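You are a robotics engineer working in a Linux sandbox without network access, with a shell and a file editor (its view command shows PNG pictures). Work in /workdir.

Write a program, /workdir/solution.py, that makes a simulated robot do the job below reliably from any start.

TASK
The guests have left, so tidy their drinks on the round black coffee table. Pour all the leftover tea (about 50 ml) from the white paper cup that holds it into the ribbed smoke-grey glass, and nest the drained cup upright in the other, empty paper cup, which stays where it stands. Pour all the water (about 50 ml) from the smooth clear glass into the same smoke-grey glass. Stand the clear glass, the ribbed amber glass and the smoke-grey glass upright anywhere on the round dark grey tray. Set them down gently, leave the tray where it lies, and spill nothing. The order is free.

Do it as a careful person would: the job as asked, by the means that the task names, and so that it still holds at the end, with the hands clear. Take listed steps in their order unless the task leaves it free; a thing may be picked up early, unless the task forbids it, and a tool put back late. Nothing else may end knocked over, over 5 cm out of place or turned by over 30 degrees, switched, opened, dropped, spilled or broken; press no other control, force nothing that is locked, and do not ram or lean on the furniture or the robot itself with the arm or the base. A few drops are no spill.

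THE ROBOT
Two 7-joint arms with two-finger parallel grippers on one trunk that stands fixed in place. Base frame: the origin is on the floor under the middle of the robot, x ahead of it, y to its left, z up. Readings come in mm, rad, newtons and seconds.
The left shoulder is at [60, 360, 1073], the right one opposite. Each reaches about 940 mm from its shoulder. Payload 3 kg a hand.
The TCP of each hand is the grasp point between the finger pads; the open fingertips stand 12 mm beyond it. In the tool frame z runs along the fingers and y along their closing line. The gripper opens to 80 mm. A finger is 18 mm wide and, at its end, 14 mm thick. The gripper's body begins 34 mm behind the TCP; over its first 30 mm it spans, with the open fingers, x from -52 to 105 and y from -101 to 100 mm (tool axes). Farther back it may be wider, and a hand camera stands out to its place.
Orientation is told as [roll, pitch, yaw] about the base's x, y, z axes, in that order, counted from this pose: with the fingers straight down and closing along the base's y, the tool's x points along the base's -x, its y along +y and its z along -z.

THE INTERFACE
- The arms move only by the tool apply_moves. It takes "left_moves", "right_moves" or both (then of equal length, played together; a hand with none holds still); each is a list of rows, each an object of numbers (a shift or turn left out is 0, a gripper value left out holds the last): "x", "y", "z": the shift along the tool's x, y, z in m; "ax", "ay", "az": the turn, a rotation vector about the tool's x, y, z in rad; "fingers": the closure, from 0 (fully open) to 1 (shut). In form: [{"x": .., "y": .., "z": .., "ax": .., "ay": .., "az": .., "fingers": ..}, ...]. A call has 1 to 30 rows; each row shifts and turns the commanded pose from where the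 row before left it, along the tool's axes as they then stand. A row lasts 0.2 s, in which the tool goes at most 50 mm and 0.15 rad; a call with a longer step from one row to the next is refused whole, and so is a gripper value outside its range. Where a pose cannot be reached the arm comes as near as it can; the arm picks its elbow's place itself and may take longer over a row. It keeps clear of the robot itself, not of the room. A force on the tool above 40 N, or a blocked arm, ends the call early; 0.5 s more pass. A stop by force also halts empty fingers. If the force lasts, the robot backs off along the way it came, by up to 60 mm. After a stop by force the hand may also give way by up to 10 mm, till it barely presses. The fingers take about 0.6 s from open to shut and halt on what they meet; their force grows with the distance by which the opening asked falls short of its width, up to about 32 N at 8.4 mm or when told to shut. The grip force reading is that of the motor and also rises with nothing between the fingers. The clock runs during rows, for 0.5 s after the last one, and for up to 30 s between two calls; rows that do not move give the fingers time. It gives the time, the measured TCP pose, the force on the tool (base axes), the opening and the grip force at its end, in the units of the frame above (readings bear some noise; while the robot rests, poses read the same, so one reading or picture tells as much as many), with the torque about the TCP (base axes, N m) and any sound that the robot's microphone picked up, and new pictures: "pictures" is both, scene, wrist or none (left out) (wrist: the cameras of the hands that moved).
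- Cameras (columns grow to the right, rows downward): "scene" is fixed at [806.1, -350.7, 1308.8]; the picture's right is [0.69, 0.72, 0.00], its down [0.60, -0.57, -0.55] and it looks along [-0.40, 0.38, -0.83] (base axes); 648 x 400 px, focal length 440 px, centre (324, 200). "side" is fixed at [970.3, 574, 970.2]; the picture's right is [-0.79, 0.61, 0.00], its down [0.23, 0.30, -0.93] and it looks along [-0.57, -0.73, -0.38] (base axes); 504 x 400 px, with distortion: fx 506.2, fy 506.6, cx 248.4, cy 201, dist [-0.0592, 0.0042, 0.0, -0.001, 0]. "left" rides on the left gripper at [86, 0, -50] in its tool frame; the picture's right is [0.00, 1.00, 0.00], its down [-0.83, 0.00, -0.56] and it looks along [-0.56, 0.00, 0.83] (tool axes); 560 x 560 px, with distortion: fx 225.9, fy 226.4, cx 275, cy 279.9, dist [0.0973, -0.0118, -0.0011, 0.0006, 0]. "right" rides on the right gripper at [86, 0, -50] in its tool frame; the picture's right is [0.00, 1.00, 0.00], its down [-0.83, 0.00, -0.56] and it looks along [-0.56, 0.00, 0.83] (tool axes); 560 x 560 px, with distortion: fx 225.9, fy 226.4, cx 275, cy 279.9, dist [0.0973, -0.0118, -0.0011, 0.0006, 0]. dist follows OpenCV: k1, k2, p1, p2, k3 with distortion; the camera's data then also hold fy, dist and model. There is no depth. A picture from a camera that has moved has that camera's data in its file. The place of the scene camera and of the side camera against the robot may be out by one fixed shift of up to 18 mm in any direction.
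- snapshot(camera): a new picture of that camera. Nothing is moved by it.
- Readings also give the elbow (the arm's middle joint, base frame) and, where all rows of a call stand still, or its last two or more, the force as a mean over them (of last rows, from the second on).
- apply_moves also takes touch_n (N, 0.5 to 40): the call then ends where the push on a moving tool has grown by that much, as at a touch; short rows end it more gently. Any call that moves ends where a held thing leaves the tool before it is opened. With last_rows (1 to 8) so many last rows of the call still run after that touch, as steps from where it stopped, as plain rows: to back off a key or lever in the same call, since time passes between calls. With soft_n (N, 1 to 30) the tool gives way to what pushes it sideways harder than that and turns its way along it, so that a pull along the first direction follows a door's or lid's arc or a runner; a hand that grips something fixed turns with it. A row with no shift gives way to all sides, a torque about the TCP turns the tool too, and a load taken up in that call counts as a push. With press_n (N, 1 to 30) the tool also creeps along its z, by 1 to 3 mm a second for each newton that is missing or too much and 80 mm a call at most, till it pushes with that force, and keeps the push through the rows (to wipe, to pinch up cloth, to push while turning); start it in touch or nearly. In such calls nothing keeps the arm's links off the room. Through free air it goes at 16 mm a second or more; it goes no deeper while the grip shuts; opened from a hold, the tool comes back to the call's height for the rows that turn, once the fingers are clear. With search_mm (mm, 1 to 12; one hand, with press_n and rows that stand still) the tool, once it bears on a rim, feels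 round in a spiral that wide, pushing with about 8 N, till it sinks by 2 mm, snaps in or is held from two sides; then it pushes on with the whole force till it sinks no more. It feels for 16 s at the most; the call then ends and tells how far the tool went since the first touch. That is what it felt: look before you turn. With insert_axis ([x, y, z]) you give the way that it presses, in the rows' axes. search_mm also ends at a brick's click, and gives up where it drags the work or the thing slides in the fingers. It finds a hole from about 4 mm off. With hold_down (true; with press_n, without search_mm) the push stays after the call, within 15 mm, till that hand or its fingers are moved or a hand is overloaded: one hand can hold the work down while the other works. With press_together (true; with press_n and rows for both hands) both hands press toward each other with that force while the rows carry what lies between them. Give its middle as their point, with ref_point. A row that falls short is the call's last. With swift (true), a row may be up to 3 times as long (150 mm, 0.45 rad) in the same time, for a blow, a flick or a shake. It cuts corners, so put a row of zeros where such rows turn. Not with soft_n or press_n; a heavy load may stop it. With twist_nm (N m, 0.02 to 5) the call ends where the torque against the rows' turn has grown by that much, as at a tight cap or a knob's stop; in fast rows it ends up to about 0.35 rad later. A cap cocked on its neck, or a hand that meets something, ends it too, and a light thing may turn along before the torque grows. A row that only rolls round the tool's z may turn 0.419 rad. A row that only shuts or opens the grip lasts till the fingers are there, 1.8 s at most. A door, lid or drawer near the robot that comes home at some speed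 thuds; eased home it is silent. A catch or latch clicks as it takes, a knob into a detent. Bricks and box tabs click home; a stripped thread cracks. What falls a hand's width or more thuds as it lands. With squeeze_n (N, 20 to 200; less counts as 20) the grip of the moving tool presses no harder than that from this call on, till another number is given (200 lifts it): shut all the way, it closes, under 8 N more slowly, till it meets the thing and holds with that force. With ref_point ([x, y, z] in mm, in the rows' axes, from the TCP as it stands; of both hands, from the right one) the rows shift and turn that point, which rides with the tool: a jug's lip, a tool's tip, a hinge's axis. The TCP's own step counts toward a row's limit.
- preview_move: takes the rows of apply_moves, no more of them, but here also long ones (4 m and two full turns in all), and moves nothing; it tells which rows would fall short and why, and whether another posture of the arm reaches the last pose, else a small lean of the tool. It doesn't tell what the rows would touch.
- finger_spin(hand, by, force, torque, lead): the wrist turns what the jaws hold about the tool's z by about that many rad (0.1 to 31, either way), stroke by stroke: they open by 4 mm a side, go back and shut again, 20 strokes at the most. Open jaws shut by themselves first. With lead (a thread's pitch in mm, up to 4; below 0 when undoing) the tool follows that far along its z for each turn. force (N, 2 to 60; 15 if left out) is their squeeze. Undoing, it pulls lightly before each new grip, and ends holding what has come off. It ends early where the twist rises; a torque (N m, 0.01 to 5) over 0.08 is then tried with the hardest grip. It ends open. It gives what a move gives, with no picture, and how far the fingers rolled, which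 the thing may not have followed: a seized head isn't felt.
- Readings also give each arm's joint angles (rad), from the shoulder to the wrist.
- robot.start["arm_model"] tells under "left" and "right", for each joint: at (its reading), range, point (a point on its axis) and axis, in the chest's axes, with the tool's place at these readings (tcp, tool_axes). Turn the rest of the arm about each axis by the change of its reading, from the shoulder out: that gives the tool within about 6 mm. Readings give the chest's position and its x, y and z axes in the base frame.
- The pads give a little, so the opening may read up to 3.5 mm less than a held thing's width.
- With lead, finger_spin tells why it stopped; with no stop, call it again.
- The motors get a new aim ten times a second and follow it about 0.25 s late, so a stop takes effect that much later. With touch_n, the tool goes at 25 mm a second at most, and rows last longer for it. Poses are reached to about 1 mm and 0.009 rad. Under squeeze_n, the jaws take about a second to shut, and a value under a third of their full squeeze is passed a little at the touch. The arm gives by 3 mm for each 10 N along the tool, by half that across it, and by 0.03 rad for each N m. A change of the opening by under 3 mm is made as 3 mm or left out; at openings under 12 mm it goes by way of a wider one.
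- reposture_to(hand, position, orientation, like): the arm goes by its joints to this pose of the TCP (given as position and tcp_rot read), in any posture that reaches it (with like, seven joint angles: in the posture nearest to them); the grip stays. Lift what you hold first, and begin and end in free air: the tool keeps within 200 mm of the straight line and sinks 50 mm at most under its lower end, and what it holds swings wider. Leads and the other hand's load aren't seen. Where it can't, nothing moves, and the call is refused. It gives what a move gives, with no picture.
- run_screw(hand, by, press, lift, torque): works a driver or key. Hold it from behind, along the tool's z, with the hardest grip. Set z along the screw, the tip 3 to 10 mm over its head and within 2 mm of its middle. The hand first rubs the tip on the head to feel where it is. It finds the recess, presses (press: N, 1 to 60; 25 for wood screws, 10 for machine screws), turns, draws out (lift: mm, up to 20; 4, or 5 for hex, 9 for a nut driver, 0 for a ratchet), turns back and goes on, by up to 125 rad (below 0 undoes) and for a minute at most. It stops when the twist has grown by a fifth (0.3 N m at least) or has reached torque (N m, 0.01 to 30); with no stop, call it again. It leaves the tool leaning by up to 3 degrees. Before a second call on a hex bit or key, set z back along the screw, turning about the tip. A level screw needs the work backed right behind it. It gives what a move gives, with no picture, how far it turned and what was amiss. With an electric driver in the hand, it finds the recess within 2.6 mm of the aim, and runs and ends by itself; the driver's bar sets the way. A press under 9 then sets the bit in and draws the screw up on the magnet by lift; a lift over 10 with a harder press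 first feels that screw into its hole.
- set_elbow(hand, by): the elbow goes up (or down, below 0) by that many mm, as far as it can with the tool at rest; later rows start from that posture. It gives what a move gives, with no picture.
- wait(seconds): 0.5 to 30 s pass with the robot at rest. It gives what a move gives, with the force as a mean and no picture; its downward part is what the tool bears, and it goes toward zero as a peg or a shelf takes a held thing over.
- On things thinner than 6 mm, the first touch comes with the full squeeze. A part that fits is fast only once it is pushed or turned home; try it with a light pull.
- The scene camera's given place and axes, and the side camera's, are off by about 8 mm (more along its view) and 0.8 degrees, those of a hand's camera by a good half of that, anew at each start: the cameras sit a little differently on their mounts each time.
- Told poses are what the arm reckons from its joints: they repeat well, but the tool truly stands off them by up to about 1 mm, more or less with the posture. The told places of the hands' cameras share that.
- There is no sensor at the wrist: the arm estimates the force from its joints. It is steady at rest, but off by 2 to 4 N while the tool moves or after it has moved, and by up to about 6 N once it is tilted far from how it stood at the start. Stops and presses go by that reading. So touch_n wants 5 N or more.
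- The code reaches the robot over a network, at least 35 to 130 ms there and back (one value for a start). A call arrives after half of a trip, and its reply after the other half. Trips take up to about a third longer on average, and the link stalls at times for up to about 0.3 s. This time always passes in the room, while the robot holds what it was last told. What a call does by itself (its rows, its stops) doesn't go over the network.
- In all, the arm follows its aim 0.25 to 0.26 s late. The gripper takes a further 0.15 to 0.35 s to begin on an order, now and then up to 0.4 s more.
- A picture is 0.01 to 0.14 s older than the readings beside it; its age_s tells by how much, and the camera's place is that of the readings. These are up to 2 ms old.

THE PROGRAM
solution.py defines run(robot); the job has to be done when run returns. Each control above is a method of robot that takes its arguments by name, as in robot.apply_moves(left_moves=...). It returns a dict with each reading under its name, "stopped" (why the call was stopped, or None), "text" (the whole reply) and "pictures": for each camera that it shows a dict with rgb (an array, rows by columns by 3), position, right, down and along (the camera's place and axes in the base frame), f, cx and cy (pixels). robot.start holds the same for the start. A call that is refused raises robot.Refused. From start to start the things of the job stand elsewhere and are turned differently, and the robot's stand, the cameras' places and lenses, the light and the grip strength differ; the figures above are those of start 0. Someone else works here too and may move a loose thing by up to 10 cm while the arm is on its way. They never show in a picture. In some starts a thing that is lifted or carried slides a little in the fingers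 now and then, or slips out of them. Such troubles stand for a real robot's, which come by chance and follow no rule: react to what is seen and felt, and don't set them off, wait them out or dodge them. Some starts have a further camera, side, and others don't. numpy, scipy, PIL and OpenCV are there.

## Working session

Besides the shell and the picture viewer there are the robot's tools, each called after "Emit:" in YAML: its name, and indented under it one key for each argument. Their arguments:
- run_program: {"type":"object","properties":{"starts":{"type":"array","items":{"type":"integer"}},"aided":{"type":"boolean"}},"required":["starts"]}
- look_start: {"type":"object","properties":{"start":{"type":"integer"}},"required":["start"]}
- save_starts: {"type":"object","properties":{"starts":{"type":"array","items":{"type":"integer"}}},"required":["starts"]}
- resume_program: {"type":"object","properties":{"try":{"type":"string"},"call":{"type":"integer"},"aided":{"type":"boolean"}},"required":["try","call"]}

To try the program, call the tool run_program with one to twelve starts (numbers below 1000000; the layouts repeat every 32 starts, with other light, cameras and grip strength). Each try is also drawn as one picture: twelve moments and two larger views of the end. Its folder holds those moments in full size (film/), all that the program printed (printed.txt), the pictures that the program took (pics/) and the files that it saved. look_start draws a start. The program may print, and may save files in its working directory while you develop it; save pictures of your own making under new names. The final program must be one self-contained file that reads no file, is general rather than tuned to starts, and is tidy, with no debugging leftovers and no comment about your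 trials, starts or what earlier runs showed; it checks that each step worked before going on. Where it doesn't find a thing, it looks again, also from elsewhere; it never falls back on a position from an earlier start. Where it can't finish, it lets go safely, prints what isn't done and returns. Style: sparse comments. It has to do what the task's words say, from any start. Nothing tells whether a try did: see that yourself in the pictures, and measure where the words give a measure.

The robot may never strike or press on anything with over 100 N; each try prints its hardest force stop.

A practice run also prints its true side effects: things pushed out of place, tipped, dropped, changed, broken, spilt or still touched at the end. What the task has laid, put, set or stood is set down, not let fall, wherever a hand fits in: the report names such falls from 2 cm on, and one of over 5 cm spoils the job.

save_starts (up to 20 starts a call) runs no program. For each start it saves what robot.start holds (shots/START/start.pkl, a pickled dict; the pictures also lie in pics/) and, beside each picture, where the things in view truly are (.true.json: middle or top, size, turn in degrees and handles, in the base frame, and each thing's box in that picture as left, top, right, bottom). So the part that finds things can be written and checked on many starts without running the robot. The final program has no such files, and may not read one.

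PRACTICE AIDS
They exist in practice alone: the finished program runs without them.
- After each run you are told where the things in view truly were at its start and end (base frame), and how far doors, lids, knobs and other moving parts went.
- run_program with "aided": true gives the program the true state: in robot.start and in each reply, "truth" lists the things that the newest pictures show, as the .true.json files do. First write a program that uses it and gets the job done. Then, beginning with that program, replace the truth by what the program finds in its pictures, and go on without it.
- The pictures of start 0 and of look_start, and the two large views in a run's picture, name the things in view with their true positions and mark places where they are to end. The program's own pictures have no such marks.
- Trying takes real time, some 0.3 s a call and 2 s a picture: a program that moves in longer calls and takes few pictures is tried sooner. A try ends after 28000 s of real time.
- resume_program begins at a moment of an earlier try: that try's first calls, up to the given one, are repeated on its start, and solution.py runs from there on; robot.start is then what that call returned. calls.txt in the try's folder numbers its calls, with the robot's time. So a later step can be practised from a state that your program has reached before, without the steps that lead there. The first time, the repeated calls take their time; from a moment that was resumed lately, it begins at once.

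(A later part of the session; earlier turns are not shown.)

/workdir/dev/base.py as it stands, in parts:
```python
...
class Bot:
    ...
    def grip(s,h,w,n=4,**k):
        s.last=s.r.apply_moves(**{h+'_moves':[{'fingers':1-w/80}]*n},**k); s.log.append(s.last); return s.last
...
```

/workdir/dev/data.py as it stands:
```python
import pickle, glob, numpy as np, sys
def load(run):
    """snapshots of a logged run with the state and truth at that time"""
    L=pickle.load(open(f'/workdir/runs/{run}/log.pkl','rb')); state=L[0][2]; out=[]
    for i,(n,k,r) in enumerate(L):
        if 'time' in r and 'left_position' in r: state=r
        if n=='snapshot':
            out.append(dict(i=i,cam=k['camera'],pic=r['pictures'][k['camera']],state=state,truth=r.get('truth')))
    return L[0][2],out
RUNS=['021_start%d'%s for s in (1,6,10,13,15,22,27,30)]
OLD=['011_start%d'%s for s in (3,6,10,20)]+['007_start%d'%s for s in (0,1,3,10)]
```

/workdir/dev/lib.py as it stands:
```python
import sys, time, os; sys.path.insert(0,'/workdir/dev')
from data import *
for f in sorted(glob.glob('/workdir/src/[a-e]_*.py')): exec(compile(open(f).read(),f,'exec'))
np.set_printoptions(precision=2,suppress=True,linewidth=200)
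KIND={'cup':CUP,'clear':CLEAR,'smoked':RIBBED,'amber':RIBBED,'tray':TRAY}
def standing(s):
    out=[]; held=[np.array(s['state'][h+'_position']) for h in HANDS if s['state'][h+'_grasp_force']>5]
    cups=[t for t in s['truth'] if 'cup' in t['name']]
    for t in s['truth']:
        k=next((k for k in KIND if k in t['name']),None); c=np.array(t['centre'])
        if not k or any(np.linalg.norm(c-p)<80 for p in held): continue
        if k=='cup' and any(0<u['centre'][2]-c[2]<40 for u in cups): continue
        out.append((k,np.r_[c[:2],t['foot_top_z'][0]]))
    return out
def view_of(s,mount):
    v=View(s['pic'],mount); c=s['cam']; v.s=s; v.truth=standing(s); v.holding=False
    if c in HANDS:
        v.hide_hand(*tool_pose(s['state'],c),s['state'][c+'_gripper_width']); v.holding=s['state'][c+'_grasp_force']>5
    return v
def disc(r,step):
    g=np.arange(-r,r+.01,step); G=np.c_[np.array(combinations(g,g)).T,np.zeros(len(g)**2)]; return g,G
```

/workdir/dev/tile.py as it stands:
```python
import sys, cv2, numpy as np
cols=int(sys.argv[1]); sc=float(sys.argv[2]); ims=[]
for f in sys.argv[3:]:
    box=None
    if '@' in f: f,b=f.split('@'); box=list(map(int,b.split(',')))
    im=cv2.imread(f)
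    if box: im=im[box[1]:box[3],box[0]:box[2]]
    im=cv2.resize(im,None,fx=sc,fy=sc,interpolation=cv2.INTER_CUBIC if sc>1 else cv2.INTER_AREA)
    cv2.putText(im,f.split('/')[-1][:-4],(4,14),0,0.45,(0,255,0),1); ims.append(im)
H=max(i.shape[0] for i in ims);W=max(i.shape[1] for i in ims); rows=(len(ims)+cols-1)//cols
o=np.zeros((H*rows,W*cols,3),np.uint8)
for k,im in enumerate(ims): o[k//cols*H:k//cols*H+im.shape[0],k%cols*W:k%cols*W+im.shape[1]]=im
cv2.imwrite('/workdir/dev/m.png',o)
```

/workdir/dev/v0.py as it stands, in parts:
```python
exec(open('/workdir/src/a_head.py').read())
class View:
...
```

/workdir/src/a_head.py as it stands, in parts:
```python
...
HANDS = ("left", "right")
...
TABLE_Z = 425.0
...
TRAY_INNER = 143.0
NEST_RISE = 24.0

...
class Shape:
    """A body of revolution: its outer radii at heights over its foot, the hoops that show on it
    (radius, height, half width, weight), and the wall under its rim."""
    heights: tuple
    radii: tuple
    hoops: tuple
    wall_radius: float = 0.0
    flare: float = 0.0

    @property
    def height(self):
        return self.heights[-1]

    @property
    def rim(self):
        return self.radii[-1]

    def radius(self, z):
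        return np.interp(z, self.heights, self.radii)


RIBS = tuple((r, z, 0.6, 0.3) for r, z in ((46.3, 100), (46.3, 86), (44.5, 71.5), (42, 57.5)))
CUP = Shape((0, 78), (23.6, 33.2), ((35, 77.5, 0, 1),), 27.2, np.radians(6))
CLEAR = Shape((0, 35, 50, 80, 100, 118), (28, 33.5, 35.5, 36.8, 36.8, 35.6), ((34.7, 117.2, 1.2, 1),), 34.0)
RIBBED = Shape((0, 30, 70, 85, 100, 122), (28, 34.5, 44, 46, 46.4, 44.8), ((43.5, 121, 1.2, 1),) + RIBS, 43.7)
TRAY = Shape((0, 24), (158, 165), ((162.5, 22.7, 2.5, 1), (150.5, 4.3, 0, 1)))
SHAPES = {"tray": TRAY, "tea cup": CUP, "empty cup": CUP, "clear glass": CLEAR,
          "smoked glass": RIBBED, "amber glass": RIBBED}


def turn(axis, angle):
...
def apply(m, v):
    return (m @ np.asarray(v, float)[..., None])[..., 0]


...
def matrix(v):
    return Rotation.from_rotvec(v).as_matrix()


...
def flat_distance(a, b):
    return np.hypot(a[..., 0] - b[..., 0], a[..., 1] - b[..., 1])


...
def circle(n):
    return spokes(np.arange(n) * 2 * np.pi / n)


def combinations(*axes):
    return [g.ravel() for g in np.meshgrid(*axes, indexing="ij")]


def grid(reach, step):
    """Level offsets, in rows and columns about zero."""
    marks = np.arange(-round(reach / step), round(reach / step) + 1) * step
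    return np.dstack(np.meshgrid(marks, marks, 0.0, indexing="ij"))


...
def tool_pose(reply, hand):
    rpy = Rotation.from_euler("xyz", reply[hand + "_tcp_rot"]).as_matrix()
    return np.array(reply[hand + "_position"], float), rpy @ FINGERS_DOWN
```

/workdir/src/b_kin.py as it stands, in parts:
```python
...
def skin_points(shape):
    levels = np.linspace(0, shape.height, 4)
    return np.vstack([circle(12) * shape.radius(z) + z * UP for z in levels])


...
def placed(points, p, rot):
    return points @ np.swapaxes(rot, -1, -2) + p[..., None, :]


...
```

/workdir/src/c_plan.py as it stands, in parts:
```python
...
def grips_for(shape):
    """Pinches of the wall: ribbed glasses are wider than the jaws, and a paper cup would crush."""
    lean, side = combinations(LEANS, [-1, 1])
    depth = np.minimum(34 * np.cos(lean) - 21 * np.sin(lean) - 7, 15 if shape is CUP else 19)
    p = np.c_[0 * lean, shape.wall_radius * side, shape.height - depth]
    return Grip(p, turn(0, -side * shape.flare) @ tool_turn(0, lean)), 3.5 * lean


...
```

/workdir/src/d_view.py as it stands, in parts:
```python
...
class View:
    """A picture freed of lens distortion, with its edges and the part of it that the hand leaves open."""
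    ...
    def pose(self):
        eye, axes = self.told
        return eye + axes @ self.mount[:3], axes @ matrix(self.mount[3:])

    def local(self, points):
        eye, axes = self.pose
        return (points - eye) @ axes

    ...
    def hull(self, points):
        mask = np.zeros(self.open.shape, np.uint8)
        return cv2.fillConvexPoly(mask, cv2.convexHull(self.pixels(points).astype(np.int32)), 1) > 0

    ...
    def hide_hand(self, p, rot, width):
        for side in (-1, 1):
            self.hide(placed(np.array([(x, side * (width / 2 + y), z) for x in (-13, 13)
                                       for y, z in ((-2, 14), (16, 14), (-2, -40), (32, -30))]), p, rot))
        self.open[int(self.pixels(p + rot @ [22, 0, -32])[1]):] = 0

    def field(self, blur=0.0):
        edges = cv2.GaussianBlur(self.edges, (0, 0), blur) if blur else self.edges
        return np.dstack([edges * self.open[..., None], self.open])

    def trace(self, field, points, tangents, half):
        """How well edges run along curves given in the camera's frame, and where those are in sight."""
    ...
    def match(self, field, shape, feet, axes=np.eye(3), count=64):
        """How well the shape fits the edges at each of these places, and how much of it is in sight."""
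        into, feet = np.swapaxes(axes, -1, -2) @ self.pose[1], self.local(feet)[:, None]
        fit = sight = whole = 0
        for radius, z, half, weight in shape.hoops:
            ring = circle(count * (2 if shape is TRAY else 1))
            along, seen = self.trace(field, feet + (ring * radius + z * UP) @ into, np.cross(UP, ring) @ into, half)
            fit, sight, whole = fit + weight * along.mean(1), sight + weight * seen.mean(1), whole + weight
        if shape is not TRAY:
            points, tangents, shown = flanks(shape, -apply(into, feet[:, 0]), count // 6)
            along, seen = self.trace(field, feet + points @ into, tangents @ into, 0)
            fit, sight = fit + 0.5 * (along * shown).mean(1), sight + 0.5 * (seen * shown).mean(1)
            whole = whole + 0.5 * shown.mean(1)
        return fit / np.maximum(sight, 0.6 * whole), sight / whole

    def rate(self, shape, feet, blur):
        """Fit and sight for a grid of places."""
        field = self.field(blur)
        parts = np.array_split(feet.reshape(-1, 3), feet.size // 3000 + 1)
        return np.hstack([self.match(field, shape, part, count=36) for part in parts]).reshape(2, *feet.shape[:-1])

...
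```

```bash
cd /workdir && cat >> src/d_view.py <<'E'

    def settle(self, shape, foot, axes, pivot):
        """The pose of a vessel that may have slid along its axis or swung about the pivot since it was taken."""
        def poses(changes):
            swung = axes @ matrix(np.c_[np.radians(changes[:, 3:]), 0 * changes[:, 0]])
            return pivot + apply(swung, (foot - pivot) @ axes + changes[:, :3]), swung

        changes = np.array(combinations([0], [0], np.arange(-14, 5, 1.0), [0], np.arange(-14, 15, 1.0))).T
        best = changes[np.argmax(self.match(self.field(2), shape, *poses(changes), count=36)[0])]
        neighbours = np.array(combinations(*[[-1, 0, 1]] * 5)).T
        for step, blur in ((0.8, 1.2), (0.8, 1.2), (0.4, 0), (0.4, 0)):
            changes = best + step * neighbours
            fits = self.match(self.field(blur), shape, *poses(changes))[0]
            i = np.argmax(fits - 0.008 * (changes[:, [0, 1, 3]] ** 2).sum(1))
            best = changes[i]
        self.best = best
        feet, swung = poses(best[None])
        return feet[0], swung[0], fits[i]

    def colours(self, points):
        return self.rgb[self.hull(points) & (self.open > 0)]

    def redness(self, foot, axes=np.eye(3)):
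        """The share of a cup's mouth that is filled by the colour of tea."""
        colours = self.colours(placed(circle(16) * 30 + CUP.height * UP, foot, axes))
        if len(colours) < 40:
            return 0.0
        shades = colours / (np.percentile(colours, 90, axis=0) + 1)
        return np.mean(shades[:, 0] > 1.6 * shades[:, 1] + 0.03)

    def blueness(self, foot):
        """How much blue a ribbed glass lets through; amber takes most of it."""
        colours = self.colours(foot + skin_points(RIBBED))
        return np.median(colours[:, 2] / (colours[:, :2].mean(1) + 3)) if len(colours) > 200 else np.nan
E
cat > dev/p6.py <<'E'
# in-hand pose against truth
from lib import *
M=pickle.load(open('/workdir/dev/mounts.pkl','rb'))
for run in sys.argv[1:]:
    st,S=load(run); L=pickle.load(open(f'/workdir/runs/{run}/log.pkl','rb')); grip=None
    for s in S:
        if s['cam']=='scene': continue
        v=view_of(s,M[run,s['cam']]); p,R=tool_pose(s['state'],s['cam'])
        if not v.holding: grip=None; last=v; continue
        t=min((t for t in s['truth'] if 'tray' not in t['name']),key=lambda t:np.linalg.norm(np.array(t['centre'])-p)); k=next(k for k in KIND if k in t['name']); sh=KIND[k]
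        if grip is None:
            G,_=grips_for(sh); f=min((f for kk,f in last.truth if kk==k),key=lambda f:flat_distance(f,last.pose[0]-last.pose[1]@[0,0,-100]))
            p0,R0=tool_pose(last.s['state'],s['cam']); f=min((f for kk,f in last.truth if kk==k),key=lambda f:flat_distance(f,p0))
            i=min(range(6),key=lambda i:abs((R0@G.rot[i].T)[2,2]-1)*1e4+flat_distance(p0-R0@G.rot[i].T@G.p[i],f)); grip=G[i]
        A=R@grip.rot.T; t0=time.time()
        foot,axes,fit=v.settle(sh,p-A@grip.p,A,p)
        c0=p-A@grip.p+A[:,2]*sh.height/2; c=foot+axes[:,2]*sh.height/2
        print(run[4:],s['i'],k,'fit %.2f'%fit,v.best.round(1),'nominal',((c0-t['centre'])@A).round(1),'seen',((c-t['centre'])@A).round(1),'tilt %.1f %.1f'%(np.degrees(np.arccos(A[2,2])),np.degrees(np.arccos(axes[2,2]))),t['tilt'],'red %.2f'%v.redness(foot,axes) if k=='cup' else '')
E
cd dev; time OMP_NUM_THREADS=1 python3 p6.py 021_start1 021_start6 021_start13 021_start30
```

```text
start1 21 smoked fit 0.66 [  1.2   0.8 -11.8  -0.4  -9.6] nominal [ 0.2 -0.2 -0.6] seen [ 10.3   0.2 -11.2] tilt 0.2 9.7 1 
start1 23 smoked fit 0.55 [-0.8  1.6  3.  -1.2 -2. ] nominal [-0.7 -0.1 -0.8] seen [-0.2  0.6  3.1] tilt 0.3 2.1 1 
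start1 40 cup fit 1.23 [ 0.  -0.8  0.2  1.6  0.2] nominal [-1.   0.7  0.6] seen [-1.1  0.5  0. ] tilt 0.3 1.8 2 red 0.00
start1 42 cup fit 1.61 [ 0.  -0.4 -1.6  0.  -1.4] nominal [-0.7  1.3  0.4] seen [-0.   0.9 -1.1] tilt 0.1 1.4 2 red 0.00
start1 43 cup fit 1.60 [ 0.  -0.4 -1.6  0.  -1.4] nominal [-0.7  1.3  0.4] seen [-0.   0.9 -1.1] tilt 0.1 1.4 2 red 0.00
start1 47 cup fit 1.39 [-0.4 -0.8  0.6  1.6  0.6] nominal [-0.2  1.1  0.8] seen [-0.9  1.   0.6] tilt 99.7 100.3 100 red 0.00
start1 50 cup fit 1.71 [-0.4  0.  -2.   0.  -1.4] nominal [-0.8  0.8  1.1] seen [-0.6  0.8 -0.9] tilt 0.1 1.4 1 red 0.00
start1 52 cup fit 1.32 [ 0.  -1.6  0.6  1.6  0.2] nominal [-0.7  0.9  0.4] seen [-0.8 -0.   0.2] tilt 0.2 1.5 1 red 0.00
start1 53 cup fit 1.24 [-0.8 -0.8  0.2  1.2  0.6] nominal [-0.7  0.9  0.4] seen [-1.8  0.6 -0. ] tilt 0.2 1.2 1 red 0.00
start1 72 clear fit 0.78 [ 0.   0.  -0.8  0.8 -0.8] nominal [-1.2 -0.8 -0. ] seen [-0.6 -0.2 -0.3] tilt 0.2 1.0 1 
start1 74 clear fit 0.86 [ 0.4  0.8 -2.2  0.8 -3.8] nominal [-1.5 -1.1  2.2] seen [1.7 0.3 0.6] tilt 0.3 3.7 2 
start1 75 clear fit 0.88 [-0.4  1.6 -1.6  0.4 -3.8] nominal [-0.7 -1.7  1.2] seen [ 1.6  0.2 -0.1] tilt 0.3 3.6 2 
start1 79 clear fit 1.01 [ 1.2  1.2 -2.2  0.8 -1.8] nominal [-2.3 -1.2  2.4] seen [0.2 0.6 0.7] tilt 105.9 104.1 104 
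start1 82 clear fit 0.91 [ 0.8  0.8 -2.6  0.8 -1.6] nominal [-1.9 -1.5  1.6] seen [ 0.1 -0.1 -0.4] tilt 0.2 1.9 3 
start1 84 clear fit 1.03 [ 0.8  0.4 -2.8  0.8 -2.2] nominal [-2.1 -1.1  2. ] seen [ 0.3 -0.1 -0.3] tilt 0.1 2.5 3 
start1 86 clear fit 1.15 [ 0.4 -0.4 -3.2  1.2 -2.4] nominal [-2.3 -0.8  2.2] seen [-0.1 -0.4 -0.3] tilt 0.1 2.8 3 
start1 113 amber fit 0.53 [  0.4   0.4  -0.8  -0.4 -11.8] nominal [ 1.3 -0.7 -1. ] seen [10.5 -0.6 -1.1] tilt 0.1 11.7 1 
start1 115 amber fit 0.46 [  0.8  -0.4  -3.2  -0.8 -12. ] nominal [ 0.9 -0.9 -0.9] seen [11.1 -1.9 -3.5] tilt 0.2 11.9 1 
start1 117 amber fit 0.57 [-0.4 -1.2  2.6  0.8 -2.4] nominal [ 1.1 -0.9 -0.6] seen [ 2.4 -1.5  2.6] tilt 0.2 2.4 1 
start6 21 smoked fit 0.55 [ -0.4   1.6  -5.4   0.4 -13.6] nominal [-1.   0.7 -1. ] seen [ 9.7  2.6 -5.4] tilt 0.2 13.6 1 
start6 23 smoked fit 0.52 [  1.2  -0.4  -8.   -0.4 -14.4] nominal [-0.8 -0.2 -0.5] seen [12.8 -1.  -6.3] tilt 0.3 14.5 1 
start6 40 cup fit 1.46 [ 0.8  0.8  0.4 -1.2  1. ] nominal [ 0.1 -0.9 -0. ] seen [ 0.5 -0.6 -0.2] tilt 0.2 1.7 1 red 0.00
start6 42 cup fit 1.30 [-1.2 -0.4 -0.8 -1.2  1. ] nominal [-0.1 -0.7  0.8] seen [-1.7 -1.7 -0.5] tilt 0.0 1.5 2 red 0.00
start6 43 cup fit 1.32 [-1.2 -0.8 -1.2 -0.8  1. ] nominal [-0.1 -0.7  0.8] seen [-1.7 -1.9 -0.7] tilt 0.0 1.3 2 red 0.00
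start6 47 cup fit 2.09 [-1.2 -0.8 -1.8 -0.4 -2. ] nominal [ 0.  -1.2  0.9] seen [-0.3 -2.2 -1.1] tilt 100.0 98.0 99 red 0.00
start6 50 cup fit 1.45 [-0.8  0.4 -0.8 -2.4  0.4] nominal [ 0.2 -0.7  0.5] seen [-0.8 -1.4 -1.4] tilt 0.1 2.4 1 red 0.00
start6 52 cup fit 1.46 [-1.2  1.2 -0.2 -2.   0.4] nominal [-0.1 -1.1  0.3] seen [-1.5 -0.7 -0.9] tilt 0.2 2.1 1 red 0.00
start6 53 cup fit 1.48 [-1.2  1.2  0.  -2.4  0.2] nominal [-0.1 -1.1  1.3] seen [-1.4 -0.9  0.1] tilt 0.2 2.4 2 red 0.00
start6 82 clear fit 0.64 [ 0.   0.8 -1.8 -1.2 -4.8] nominal [-1.3  0.2 -0.3] seen [ 2.1  0.1 -1.3] tilt 0.3 4.7 1 
start6 84 clear fit 0.94 [ 1.6  0.4 -0.2 -1.2 -0.6] nominal [-0.5  0.6 -0.3] seen [1.5 0.1 0.2] tilt 0.5 1.3 1 
start6 85 clear fit 0.93 [ 2.4  0.  -0.6 -1.2 -0.6] nominal [-0.5  0.6 -0.3] seen [ 2.3 -0.3 -0.2] tilt 0.5 1.3 1 
start6 89 clear fit 0.88 [ 2.   0.  -0.  -2.  -1.2] nominal [-1.1  1.2 -0.5] seen [ 1.7 -0.2  0.7] tilt 106.1 104.9 106 
start6 92 clear fit 1.00 [ 2.  -0.4 -0.2 -1.2 -0.8] nominal [-0.3  1.   0. ] seen [ 2.2 -0.2  0.6] tilt 0.4 1.0 1 
start6 94 clear fit 0.74 [ 1.6  0.   0.2  0.  -2.4] nominal [-0.9  0.3 -0.7] seen [ 2.4  0.3 -0.4] tilt 0.1 2.5 1 
start6 96 clear fit 0.95 [ 2.   0.4 -0.6 -1.2 -1.4] nominal [-2.1  1.5  0. ] seen [0.9 1.  0.2] tilt 0.1 1.8 2 
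start6 113 amber fit 0.58 [ 0.8  0.8  1.  -0.4  0.6] nominal [-0.5 -0.5 -0.8] seen [-0.1  0.  -0.1] tilt 0.3 0.9 1 
start6 115 amber fit 0.51 [ 0.  -0.8  1.   0.8 -1. ] nominal [ 0.5 -0.7 -1.4] seen [ 1.2 -1.   0.2] tilt 0.2 1.5 2 
start6 117 amber fit 0.68 [ 0.  -0.8 -1.   2.  -0.2] nominal [ 0.3 -0.1 -1.4] seen [ 0.4  0.6 -0.9] tilt 0.2 2.1 2 
start13 21 smoked fit 0.54 [ 0.4  0.  -8.8  0.  -9.6] nominal [-0.2 -0.3 -0.9] seen [ 8.6 -0.3 -8.9] tilt 0.2 9.7 1 
start13 23 smoked fit 0.54 [ 0.  -1.2  4.2  0.4 -1.4] nominal [ 0.2  0.7 -1.8] seen [ 1.1 -0.2  2.7] tilt 0.4 1.8 1 
start13 40 cup fit 1.47 [ 0.4 -1.2 -0.6  0.8  1.6] nominal [-0.6  1.7  1.1] seen [-0.9  0.9  0.1] tilt 0.2 1.7 1 red 0.00
start13 42 cup fit 1.37 [-0.4 -2.  -0.2  1.2  1.4] nominal [-0.1  0.3  1.5] seen [-1.1 -1.2  0.7] tilt 0.2 1.8 2 red 0.00
start13 43 cup fit 1.37 [-0.4 -2.  -0.2  1.2  1.4] nominal [-0.1  0.3  1.5] seen [-1.1 -1.2  0.7] tilt 0.2 1.8 2 red 0.00
start13 47 cup fit 1.75 [-1.6 -1.2 -0.6  0.8 -0.6] nominal [-0.3  0.2  2.2] seen [-1.7 -0.6  1.2] tilt 100.0 99.4 100 red 0.00
start13 50 cup fit 1.42 [-0.4 -2.   0.2  1.6  1.4] nominal [0.8 0.5 1.2] seen [-0.2 -0.8  0.6] tilt 0.3 2.4 2 red 0.00
start13 52 cup fit 1.65 [-0.8 -1.2 -1.4  0.4 -0.6] nominal [0.4 1.6 1.9] seen [-0.1  0.5  0.2] tilt 0.1 0.8 2 red 0.00
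start13 53 cup fit 1.38 [ 1.2 -1.6 -0.2  1.6  1.2] nominal [0.4 1.6 1.9] seen [1.1 0.7 0.8] tilt 0.1 2.1 2 red 0.00
start13 72 clear fit 1.06 [ 0.4  0.8 -0.  -1.6 -0.4] nominal [-1.4  0.9 -1.1] seen [-0.7  0.6 -0.1] tilt 0.1 1.5 2 
start13 74 clear fit 1.03 [ 0.8 -0.8  0.2 -0.8  0.2] nominal [-1.4 -0.3 -1. ] seen [-0.7 -1.7 -0.3] tilt 0.3 0.7 1 
start13 75 clear fit 1.03 [ 0.8 -0.8  0.2 -0.8 -0.2] nominal [-1.8  0.6 -1. ] seen [-0.9 -0.8 -0.3] tilt 0.3 0.6 1 
start13 79 clear fit 0.97 [ 1.2 -0.8  1.2 -0.8  0. ] nominal [-1.9 -0.3 -0.5] seen [-0.7 -1.6  1.2] tilt 106.3 106.3 106 
start13 82 clear fit 1.03 [ 0.8 -0.8  1.4 -1.2 -0.6] nominal [-1.8  0.1 -1.3] seen [-0.6 -1.5  0.8] tilt 0.2 1.2 2 
start13 84 clear fit 0.81 [ 1.2 -0.4 -0.4 -1.6 -1. ] nominal [-1.3 -0.1 -1.1] seen [ 0.6 -1.6 -0.5] tilt 0.0 1.9 2 
start13 86 clear fit 0.70 [ 2.  -0.8  0.4 -2.4 -0.4] nominal [-1.6  0.  -1.5] seen [ 0.7 -2.4  0.4] tilt 0.0 2.4 2 
start13 103 amber fit 0.48 [ -0.4  -0.8  -5.8  -0.8 -12.6] nominal [ 1.6 -0.2 -0.7] seen [11.6 -1.6 -4.8] tilt 0.3 12.9 1 
start13 105 amber fit 0.50 [  0.4   0.4  -5.6  -0.8 -12.6] nominal [ 1.6 -0.3 -1.4] seen [12.3 -0.6 -5.2] tilt 0.1 12.6 2 
start30 21 smoked fit 0.76 [  0.    0.4 -15.6   1.2 -11.2] nominal [ 0.3  0.4 -1. ] seen [ 11.4   2.  -14.6] tilt 0.2 11.4 1 
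start30 23 smoked fit 0.64 [ -0.8   0.4  -6.   -1.2 -14. ] nominal [ 0.8 -1.2 -1.5] seen [11.7 -1.8 -7.2] tilt 0.1 14.0 2 
start30 50 cup fit 1.71 [ 0.8 -1.6 -0.6  0.8 -0.6] nominal [0.2 0.7 0.2] seen [ 1.3 -0.5 -0.8] tilt 0.0 1.0 1 red 0.00
start30 52 cup fit 1.89 [ 0.4 -0.4 -0.2  0.8 -0.4] nominal [-0.3  1.3  0.3] seen [ 0.2  1.3 -0.3] tilt 0.1 0.8 1 red 0.00
start30 53 cup fit 1.84 [ 0.4  0.  -0.2  0.8 -0.4] nominal [-0.3  1.3  0.3] seen [ 0.2  1.7 -0.3] tilt 0.1 0.8 1 red 0.00
start30 57 cup fit 1.78 [ 0.8 -0.4 -0.6  0.8 -1.4] nominal [-0.2  1.3 -0. ] seen [ 1.2  1.3 -1. ] tilt 100.1 98.7 100 red 0.00
start30 60 cup fit 1.80 [ 0.8 -0.8 -0.2  1.2 -0.8] nominal [-0.5  1.   0.4] seen [ 0.6  0.7 -0.3] tilt 0.1 1.5 1 red 0.00
start30 62 cup fit 1.42 [ 1.6 -1.2 -0.6  1.2  2. ] nominal [-0.7  0.9  0.7] seen [ 0.   0.3 -0.5] tilt 0.2 2.5 2 red 0.00
start30 63 cup fit 1.43 [ 1.6 -1.2 -0.6  1.2  2. ] nominal [-0.7  0.9  0.7] seen [ 0.   0.3 -0.5] tilt 0.2 2.5 2 red 0.00
start30 82 clear fit 0.97 [ 1.6 -0.4 -0.   1.6 -0.2] nominal [-0.3 -1.4 -1.1] seen [ 1.4 -0.7 -0.1] tilt 0.2 1.4 2 
start30 84 clear fit 1.06 [ 2.   1.2  0.4  1.2 -3.8] nominal [-3.4 -0.6 -0.8] seen [1.2 1.4 0.6] tilt 0.3 4.1 4 
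start30 85 clear fit 1.04 [ 2.   1.2  0.4  1.2 -3.8] nominal [-3.4 -0.6 -0.8] seen [1.2 1.4 0.6] tilt 0.3 4.1 4 
start30 89 clear fit 1.08 [ 1.2  0.4 -0.   2.4 -5.2] nominal [-4.3 -0.8 -1.4] seen [0.5 1.3 0.4] tilt 106.0 100.8 101 
start30 92 clear fit 0.94 [ 2.4  1.2  0.4  1.6 -3.6] nominal [-4.4 -1.3 -1. ] seen [0.4 1.  0.6] tilt 0.1 4.1 5 
start30 94 clear fit 0.99 [ 0.4  1.2  1.2  0.8 -5.2] nominal [-4.  -1.7 -1. ] seen [-0.1  0.   0.9] tilt 0.3 4.9 5 
start30 96 clear fit 1.11 [ 0.  -0.4  0.8  1.6 -5. ] nominal [-3.2 -1.4 -1.3] seen [ 0.2 -0.7  0.6] tilt 0.2 5.4 5 
start30 114 amber fit 0.67 [  0.8  -1.2 -13.2   1.6  -3.2] nominal [ 0.1  0.1 -0.9] seen [  4.    0.4 -15.2] tilt 0.3 3.8 1 
start30 116 amber fit 0.46 [  0.    0.   -3.2   0.  -12. ] nominal [-0.5  0.1 -0.8] seen [ 8.9  0.1 -3. ] tilt 0.2 11.8 1 
start30 118 amber fit 0.64 [  0.4   0.4 -11.    0.4  -7. ] nominal [-0.5 -0.2 -0.8] seen [  6.3   0.6 -11.7] tilt 0.3 6.9 2 
real	0m16.358s
user	0m16.655s
sys	0m1.031s
```

```bash
cd /workdir/dev && cat > p7.py <<'E'
from lib import *
M=pickle.load(open('/workdir/dev/mounts.pkl','rb'))
rs,zs=np.arange(232,266,1.),np.arange(-40,40,1.); dr,dz=combinations(rs,zs); tot=0
for run in RUNS:
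    st,S=load(run); cam=S[0]['cam']; V=[view_of(s,M[run,cam]) for s in S[:4] if s['cam']==cam]; tray=dict(V[0].truth)['tray']; ring=circle(128)
    Fs=[v.field() for v in V]
    def sc(P): return np.mean([v.trace(F,v.local(P),np.cross(UP,ring)@v.pose[1],0)[0].mean(1) for v,F in zip(V,Fs)],0)
    G=tray+grid(90,2).reshape(-1,3); c=G[sc(G[:,None]+ring*252).argmax()]
    for it in range(2):
        m=sc(c+ring*dr[:,None,None]+dz[:,None,None]*UP); i=m.argmax()
        G=c+grid(10,.5).reshape(-1,3); c=G[sc(G[:,None]+ring*dr[i]+dz[i]*UP).argmax()]
    print(run,c,(c-tray),dr[i],dz[i],m[i].round(2)); tot=tot+m
m=(tot/len(RUNS)).reshape(len(rs),-1)
for _ in range(4):
    i=m.argmax(); print(dr[i],dz[i],m.flat[i]); m[(np.hypot(dr-dr[i],dz-dz[i])<7).reshape(m.shape)]=0
E
OMP_NUM_THREADS=1 python3 p7.py
```

```text
021_start1 [609.   40.5 425. ] [-66.   -9.5   0. ] 251.0 0.0 1.34
021_start6 [552.5 -27.5 425. ] [-10.5  65.5   0. ] 253.0 -2.0 1.35
021_start10 [521.   27.5 425. ] [ 10.  -65.5   0. ] 253.0 -3.0 1.43
021_start13 [590.   81.5 425. ] [-10.   65.5   0. ] 252.0 -1.0 1.37
021_start15 [530.5  40.  425. ] [-64.5 -10.    0. ] 252.0 -2.0 1.44
021_start22 [511.  -27.5 425. ] [-10.   65.5   0. ] 252.0 0.0 1.41
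021_start27 [532.5 -77.5 425. ] [-9.5 65.5  0. ] 253.0 -3.0 1.57
021_start30 [524. -68. 425.] [40. 53.  0.] 253.0 -3.0 1.34
252.0 -1.0 1.3445557
255.0 -8.0 0.9552206
248.0 5.0 0.76543164
232.0 -31.0 0.6757765
```

```bash
cd /workdir && python3 - <<'E'
s=open('src/a_head.py').read()
s=s.replace('''(radius, height, half width, weight), and the wall under its rim."""
    heights: tuple
    radii: tuple
    hoops: tuple
''','''(radius, height, half width, weight), how well those must fit a picture, and the wall under its rim."""
    heights: tuple
    radii: tuple
    hoops: tuple
    least_fit: float
''')
s=s.replace('''    def radius(self, z):''','''    @property
    def flat(self):
        return self.rim > self.height

    def radius(self, z):''')
a=s.index('RIBS = '); b=s.index('SHAPES = {')
s=s[:a]+'''RIBS = tuple((r, z, 0.6, 0.3) for r, z in ((46.3, 100), (46.3, 86), (44.5, 71.5), (42, 57.5)))
CUP = Shape((0, 78), (23.6, 33.2), ((35, 77.5, 0, 1),), 0.8, 27.2, np.radians(6))
CLEAR = Shape((0, 35, 50, 80, 100, 118), (28, 33.5, 35.5, 36.8, 36.8, 35.6),
              ((34.7, 117.2, 1.2, 1),), 0.65, 34.0)
RIBBED = Shape((0, 30, 70, 85, 100, 122), (28, 34.5, 44, 46, 46.4, 44.8),
               ((43.5, 121, 1.2, 1),) + RIBS, 0.5, 43.7)
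TRAY = Shape((0, 24), (158, 165), ((162.5, 22.7, 2.5, 1), (150.5, 4.3, 0, 1)), 0.8)
TABLE = Shape((0, 0), (252, 252), ((252, -1, 0, 1),), 0.6)
'''+s[b:]
s=s.replace("NEST_RISE = 24.0","NEST_RISE = 29.5")
open('src/a_head.py','w').write(s)
s=open('src/d_view.py').read()
s=s.replace("(2 if shape is TRAY else 1)","(2 if shape.flat else 1)").replace("if shape is not TRAY:","if not shape.flat:")
s=s.replace("        self.best = best\n","").replace("np.arange(-14, 5, 1.0)","np.arange(-20, 5, 1.0)")
open('src/d_view.py','w').write(s)
E
cat > dev/p8.py <<'E'
# table from the start pictures
from lib import *
import json
for i in range(32):
    st=pickle.load(open(f'/workdir/shots/{i}/start.pkl','rb')); T=json.load(open(f'/workdir/shots/{i}/pics/000_scene.true.json'))
    T=T if isinstance(T,list) else T['things']; tray=np.array(next(t['centre'] for t in T if 'tray' in t['name']))
    feet=np.array([550,0,TABLE_Z])+grid(360,6); maps=[]; out=[]; t=time.time()
    for cam,pic in st['pictures'].items():
        v=View(pic,np.zeros(6))
        if cam in HANDS: v.hide_hand(*tool_pose(st,cam),80)
        m=v.rate(TABLE,feet,1.0)[0]; maps.append(ndimage.maximum_filter(m,7)); out.append('%s %.2f %.0f'%(cam[:2],m.max(),flat_distance(feet.reshape(-1,3)[m.argmax()],tray)))
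    m=ndimage.gaussian_filter(np.mean(maps,0),1.5); c=feet.reshape(-1,3)[m.argmax()]; second=m[flat_distance(feet,c)>70].max()
    print(i,c[:2],'%.0f  %.2f %.2f'%(flat_distance(c,tray),m.max(),second),out,round(time.time()-t,1))
E
cd dev; OMP_NUM_THREADS=1 python3 p8.py
```

```text
0 [514. -72.] 59  0.75 0.31 ['sc 1.07 62', 'ri 0.77 54', 'le 0.62 69', 'si 0.67 65'] 0.7
1 [610.  36.] 66  0.99 0.33 ['sc 0.54 77', 'ri 1.16 60', 'le 1.32 72', 'si 1.03 66'] 0.6
2 [ 544. -168.] 74  0.67 0.29 ['sc 1.00 74', 'ri 0.61 75', 'le 0.52 68', 'si 0.62 44'] 0.6
3 [514. -72.] 72  0.75 0.34 ['sc 0.98 73', 'ri 0.83 72', 'le 0.62 66', 'si 0.63 83'] 0.6
4 [538. 156.] 68  0.83 0.36 ['sc 0.66 75', 'ri 0.97 61', 'le 0.94 68', 'si 0.87 73'] 0.6
5 [520.  30.] 75  0.83 0.32 ['sc 0.73 79', 'ri 1.01 61', 'le 0.88 81', 'si 0.85 75'] 0.6
6 [562. -24.] 69  0.74 0.35 ['sc 0.69 76', 'ri 1.04 70', 'le 0.65 63', 'si 0.74 51'] 0.6
7 [ 538. -144.] 67  0.89 0.34 ['sc 0.81 63', 'ri 1.28 73', 'le 0.61 60', 'si 0.93 61'] 0.6
8 [ 496. -120.] 61  0.77 0.30 ['sc 0.95 52', 'ri 0.71 77', 'le 0.77 69', 'si 0.81 55'] 0.6
9 [532.  96.] 66  0.78 0.34 ['sc 0.63 46', 'ri 0.96 59', 'le 1.08 74', 'si 0.62 58'] 0.6
10 [514.  30.] 63  0.59 0.34 ['sc 0.65 39', 'ri 0.52 76', 'le 0.74 57', 'si 0.60 58'] 0.6
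11 [592.   0.] 63  0.68 0.30 ['sc 0.87 74', 'ri 0.85 68', 'le 0.70 65', 'si 0.47 50'] 0.6
12 [550. -78.] 66  0.83 0.38 ['sc 0.68 71', 'ri 1.09 60', 'le 1.02 67', 'si 0.62 83'] 0.6
13 [592.  78.] 63  0.85 0.37 ['sc 1.13 50', 'ri 0.96 69', 'le 0.85 69', 'si 0.64 51'] 0.6
14 [550. -24.] 69  0.70 0.36 ['sc 0.86 76', 'ri 0.66 72', 'le 0.77 69', 'si 0.77 73'] 0.6
15 [532.  36.] 65  0.95 0.35 ['sc 0.73 57', 'ri 1.21 69', 'le 1.33 64', 'si 0.76 65'] 0.6
16 [538.  78.] 67  0.90 0.35 ['sc 0.90 72', 'ri 1.10 66', 'le 1.08 68', 'si 0.61 54'] 0.6
17 [586. 114.] 73  0.80 0.35 ['sc 1.00 88', 'ri 0.85 72', 'le 0.99 66', 'si 0.56 62'] 0.6
18 [538. -78.] 66  0.82 0.37 ['sc 0.75 59', 'ri 1.01 66', 'le 0.95 73', 'si 0.69 71'] 0.6
19 [538.  66.] 70  0.83 0.38 ['sc 0.73 69', 'ri 0.95 64', 'le 0.80 76', 'si 0.90 77'] 0.6
20 [508. -48.] 71  0.73 0.30 ['sc 0.89 87', 'ri 0.90 69', 'le 0.71 68', 'si 0.57 59'] 0.6
21 [538. -48.] 64  0.93 0.41 ['sc 0.79 73', 'ri 1.13 63', 'le 1.14 69', 'si 0.74 57'] 0.7
22 [508. -30.] 64  0.79 0.31 ['sc 0.85 70', 'ri 1.05 63', 'le 0.58 70', 'si 0.75 54'] 0.6
23 [544. -84.] 59  0.80 0.35 ['sc 0.70 47', 'ri 1.07 65', 'le 0.70 60', 'si 0.82 59'] 0.6
24 [538.  30.] 78  0.66 0.36 ['sc 0.77 116', 'ri 0.90 66', 'le 0.78 59', 'si 0.64 84'] 0.6
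25 [502.  72.] 652  0.27 0.21 ['sc 0.33 674', 'ri 0.32 738', 'le 0.35 658', 'si 0.33 913'] 0.6
26 [562.  30.] 73  0.86 0.33 ['sc 0.78 73', 'ri 1.09 73', 'le 1.17 70', 'si 0.62 61'] 0.6
27 [532. -72.] 72  0.73 0.34 ['sc 0.69 89', 'ri 0.96 67', 'le 0.95 66', 'si 0.43 71'] 0.6
28 [538.  72.] 66  0.80 0.34 ['sc 0.69 65', 'ri 1.00 65', 'le 0.96 75', 'si 0.63 66'] 0.6
29 [ 538. -126.] 65  0.92 0.37 ['sc 0.91 58', 'ri 1.11 66', 'le 1.01 65', 'si 0.75 76'] 0.6
30 [520. -60.] 71  0.69 0.31 ['sc 0.84 84', 'ri 0.81 61', 'le 0.71 74', 'si 0.51 79'] 0.6
31 [ 538. -162.] 64  0.65 0.32 ['sc 0.71 76', 'ri 0.87 70', 'le 0.59 56', 'si 0.56 69'] 0.6
```

```bash
cd /workdir && python3 -c "
import json
T=json.load(open('shots/25/pics/000_scene.true.json')); T=T if isinstance(T,list) else T['things']
for t in T: print(t['name'],t['centre'])"; python3 dev/tile.py 2 0.8 shots/25/pics/*.png
```

```text
used paper cup [460.0, -309.0, 464.0]
used smoked glass [571.0, -354.0, 486.0]
used paper cup [374.0, -353.0, 464.0]
used clear glass [653.0, -442.0, 484.0]
round tray [446.0, -578.0, 437.0]
used amber glass [681.0, -569.0, 486.0]
```

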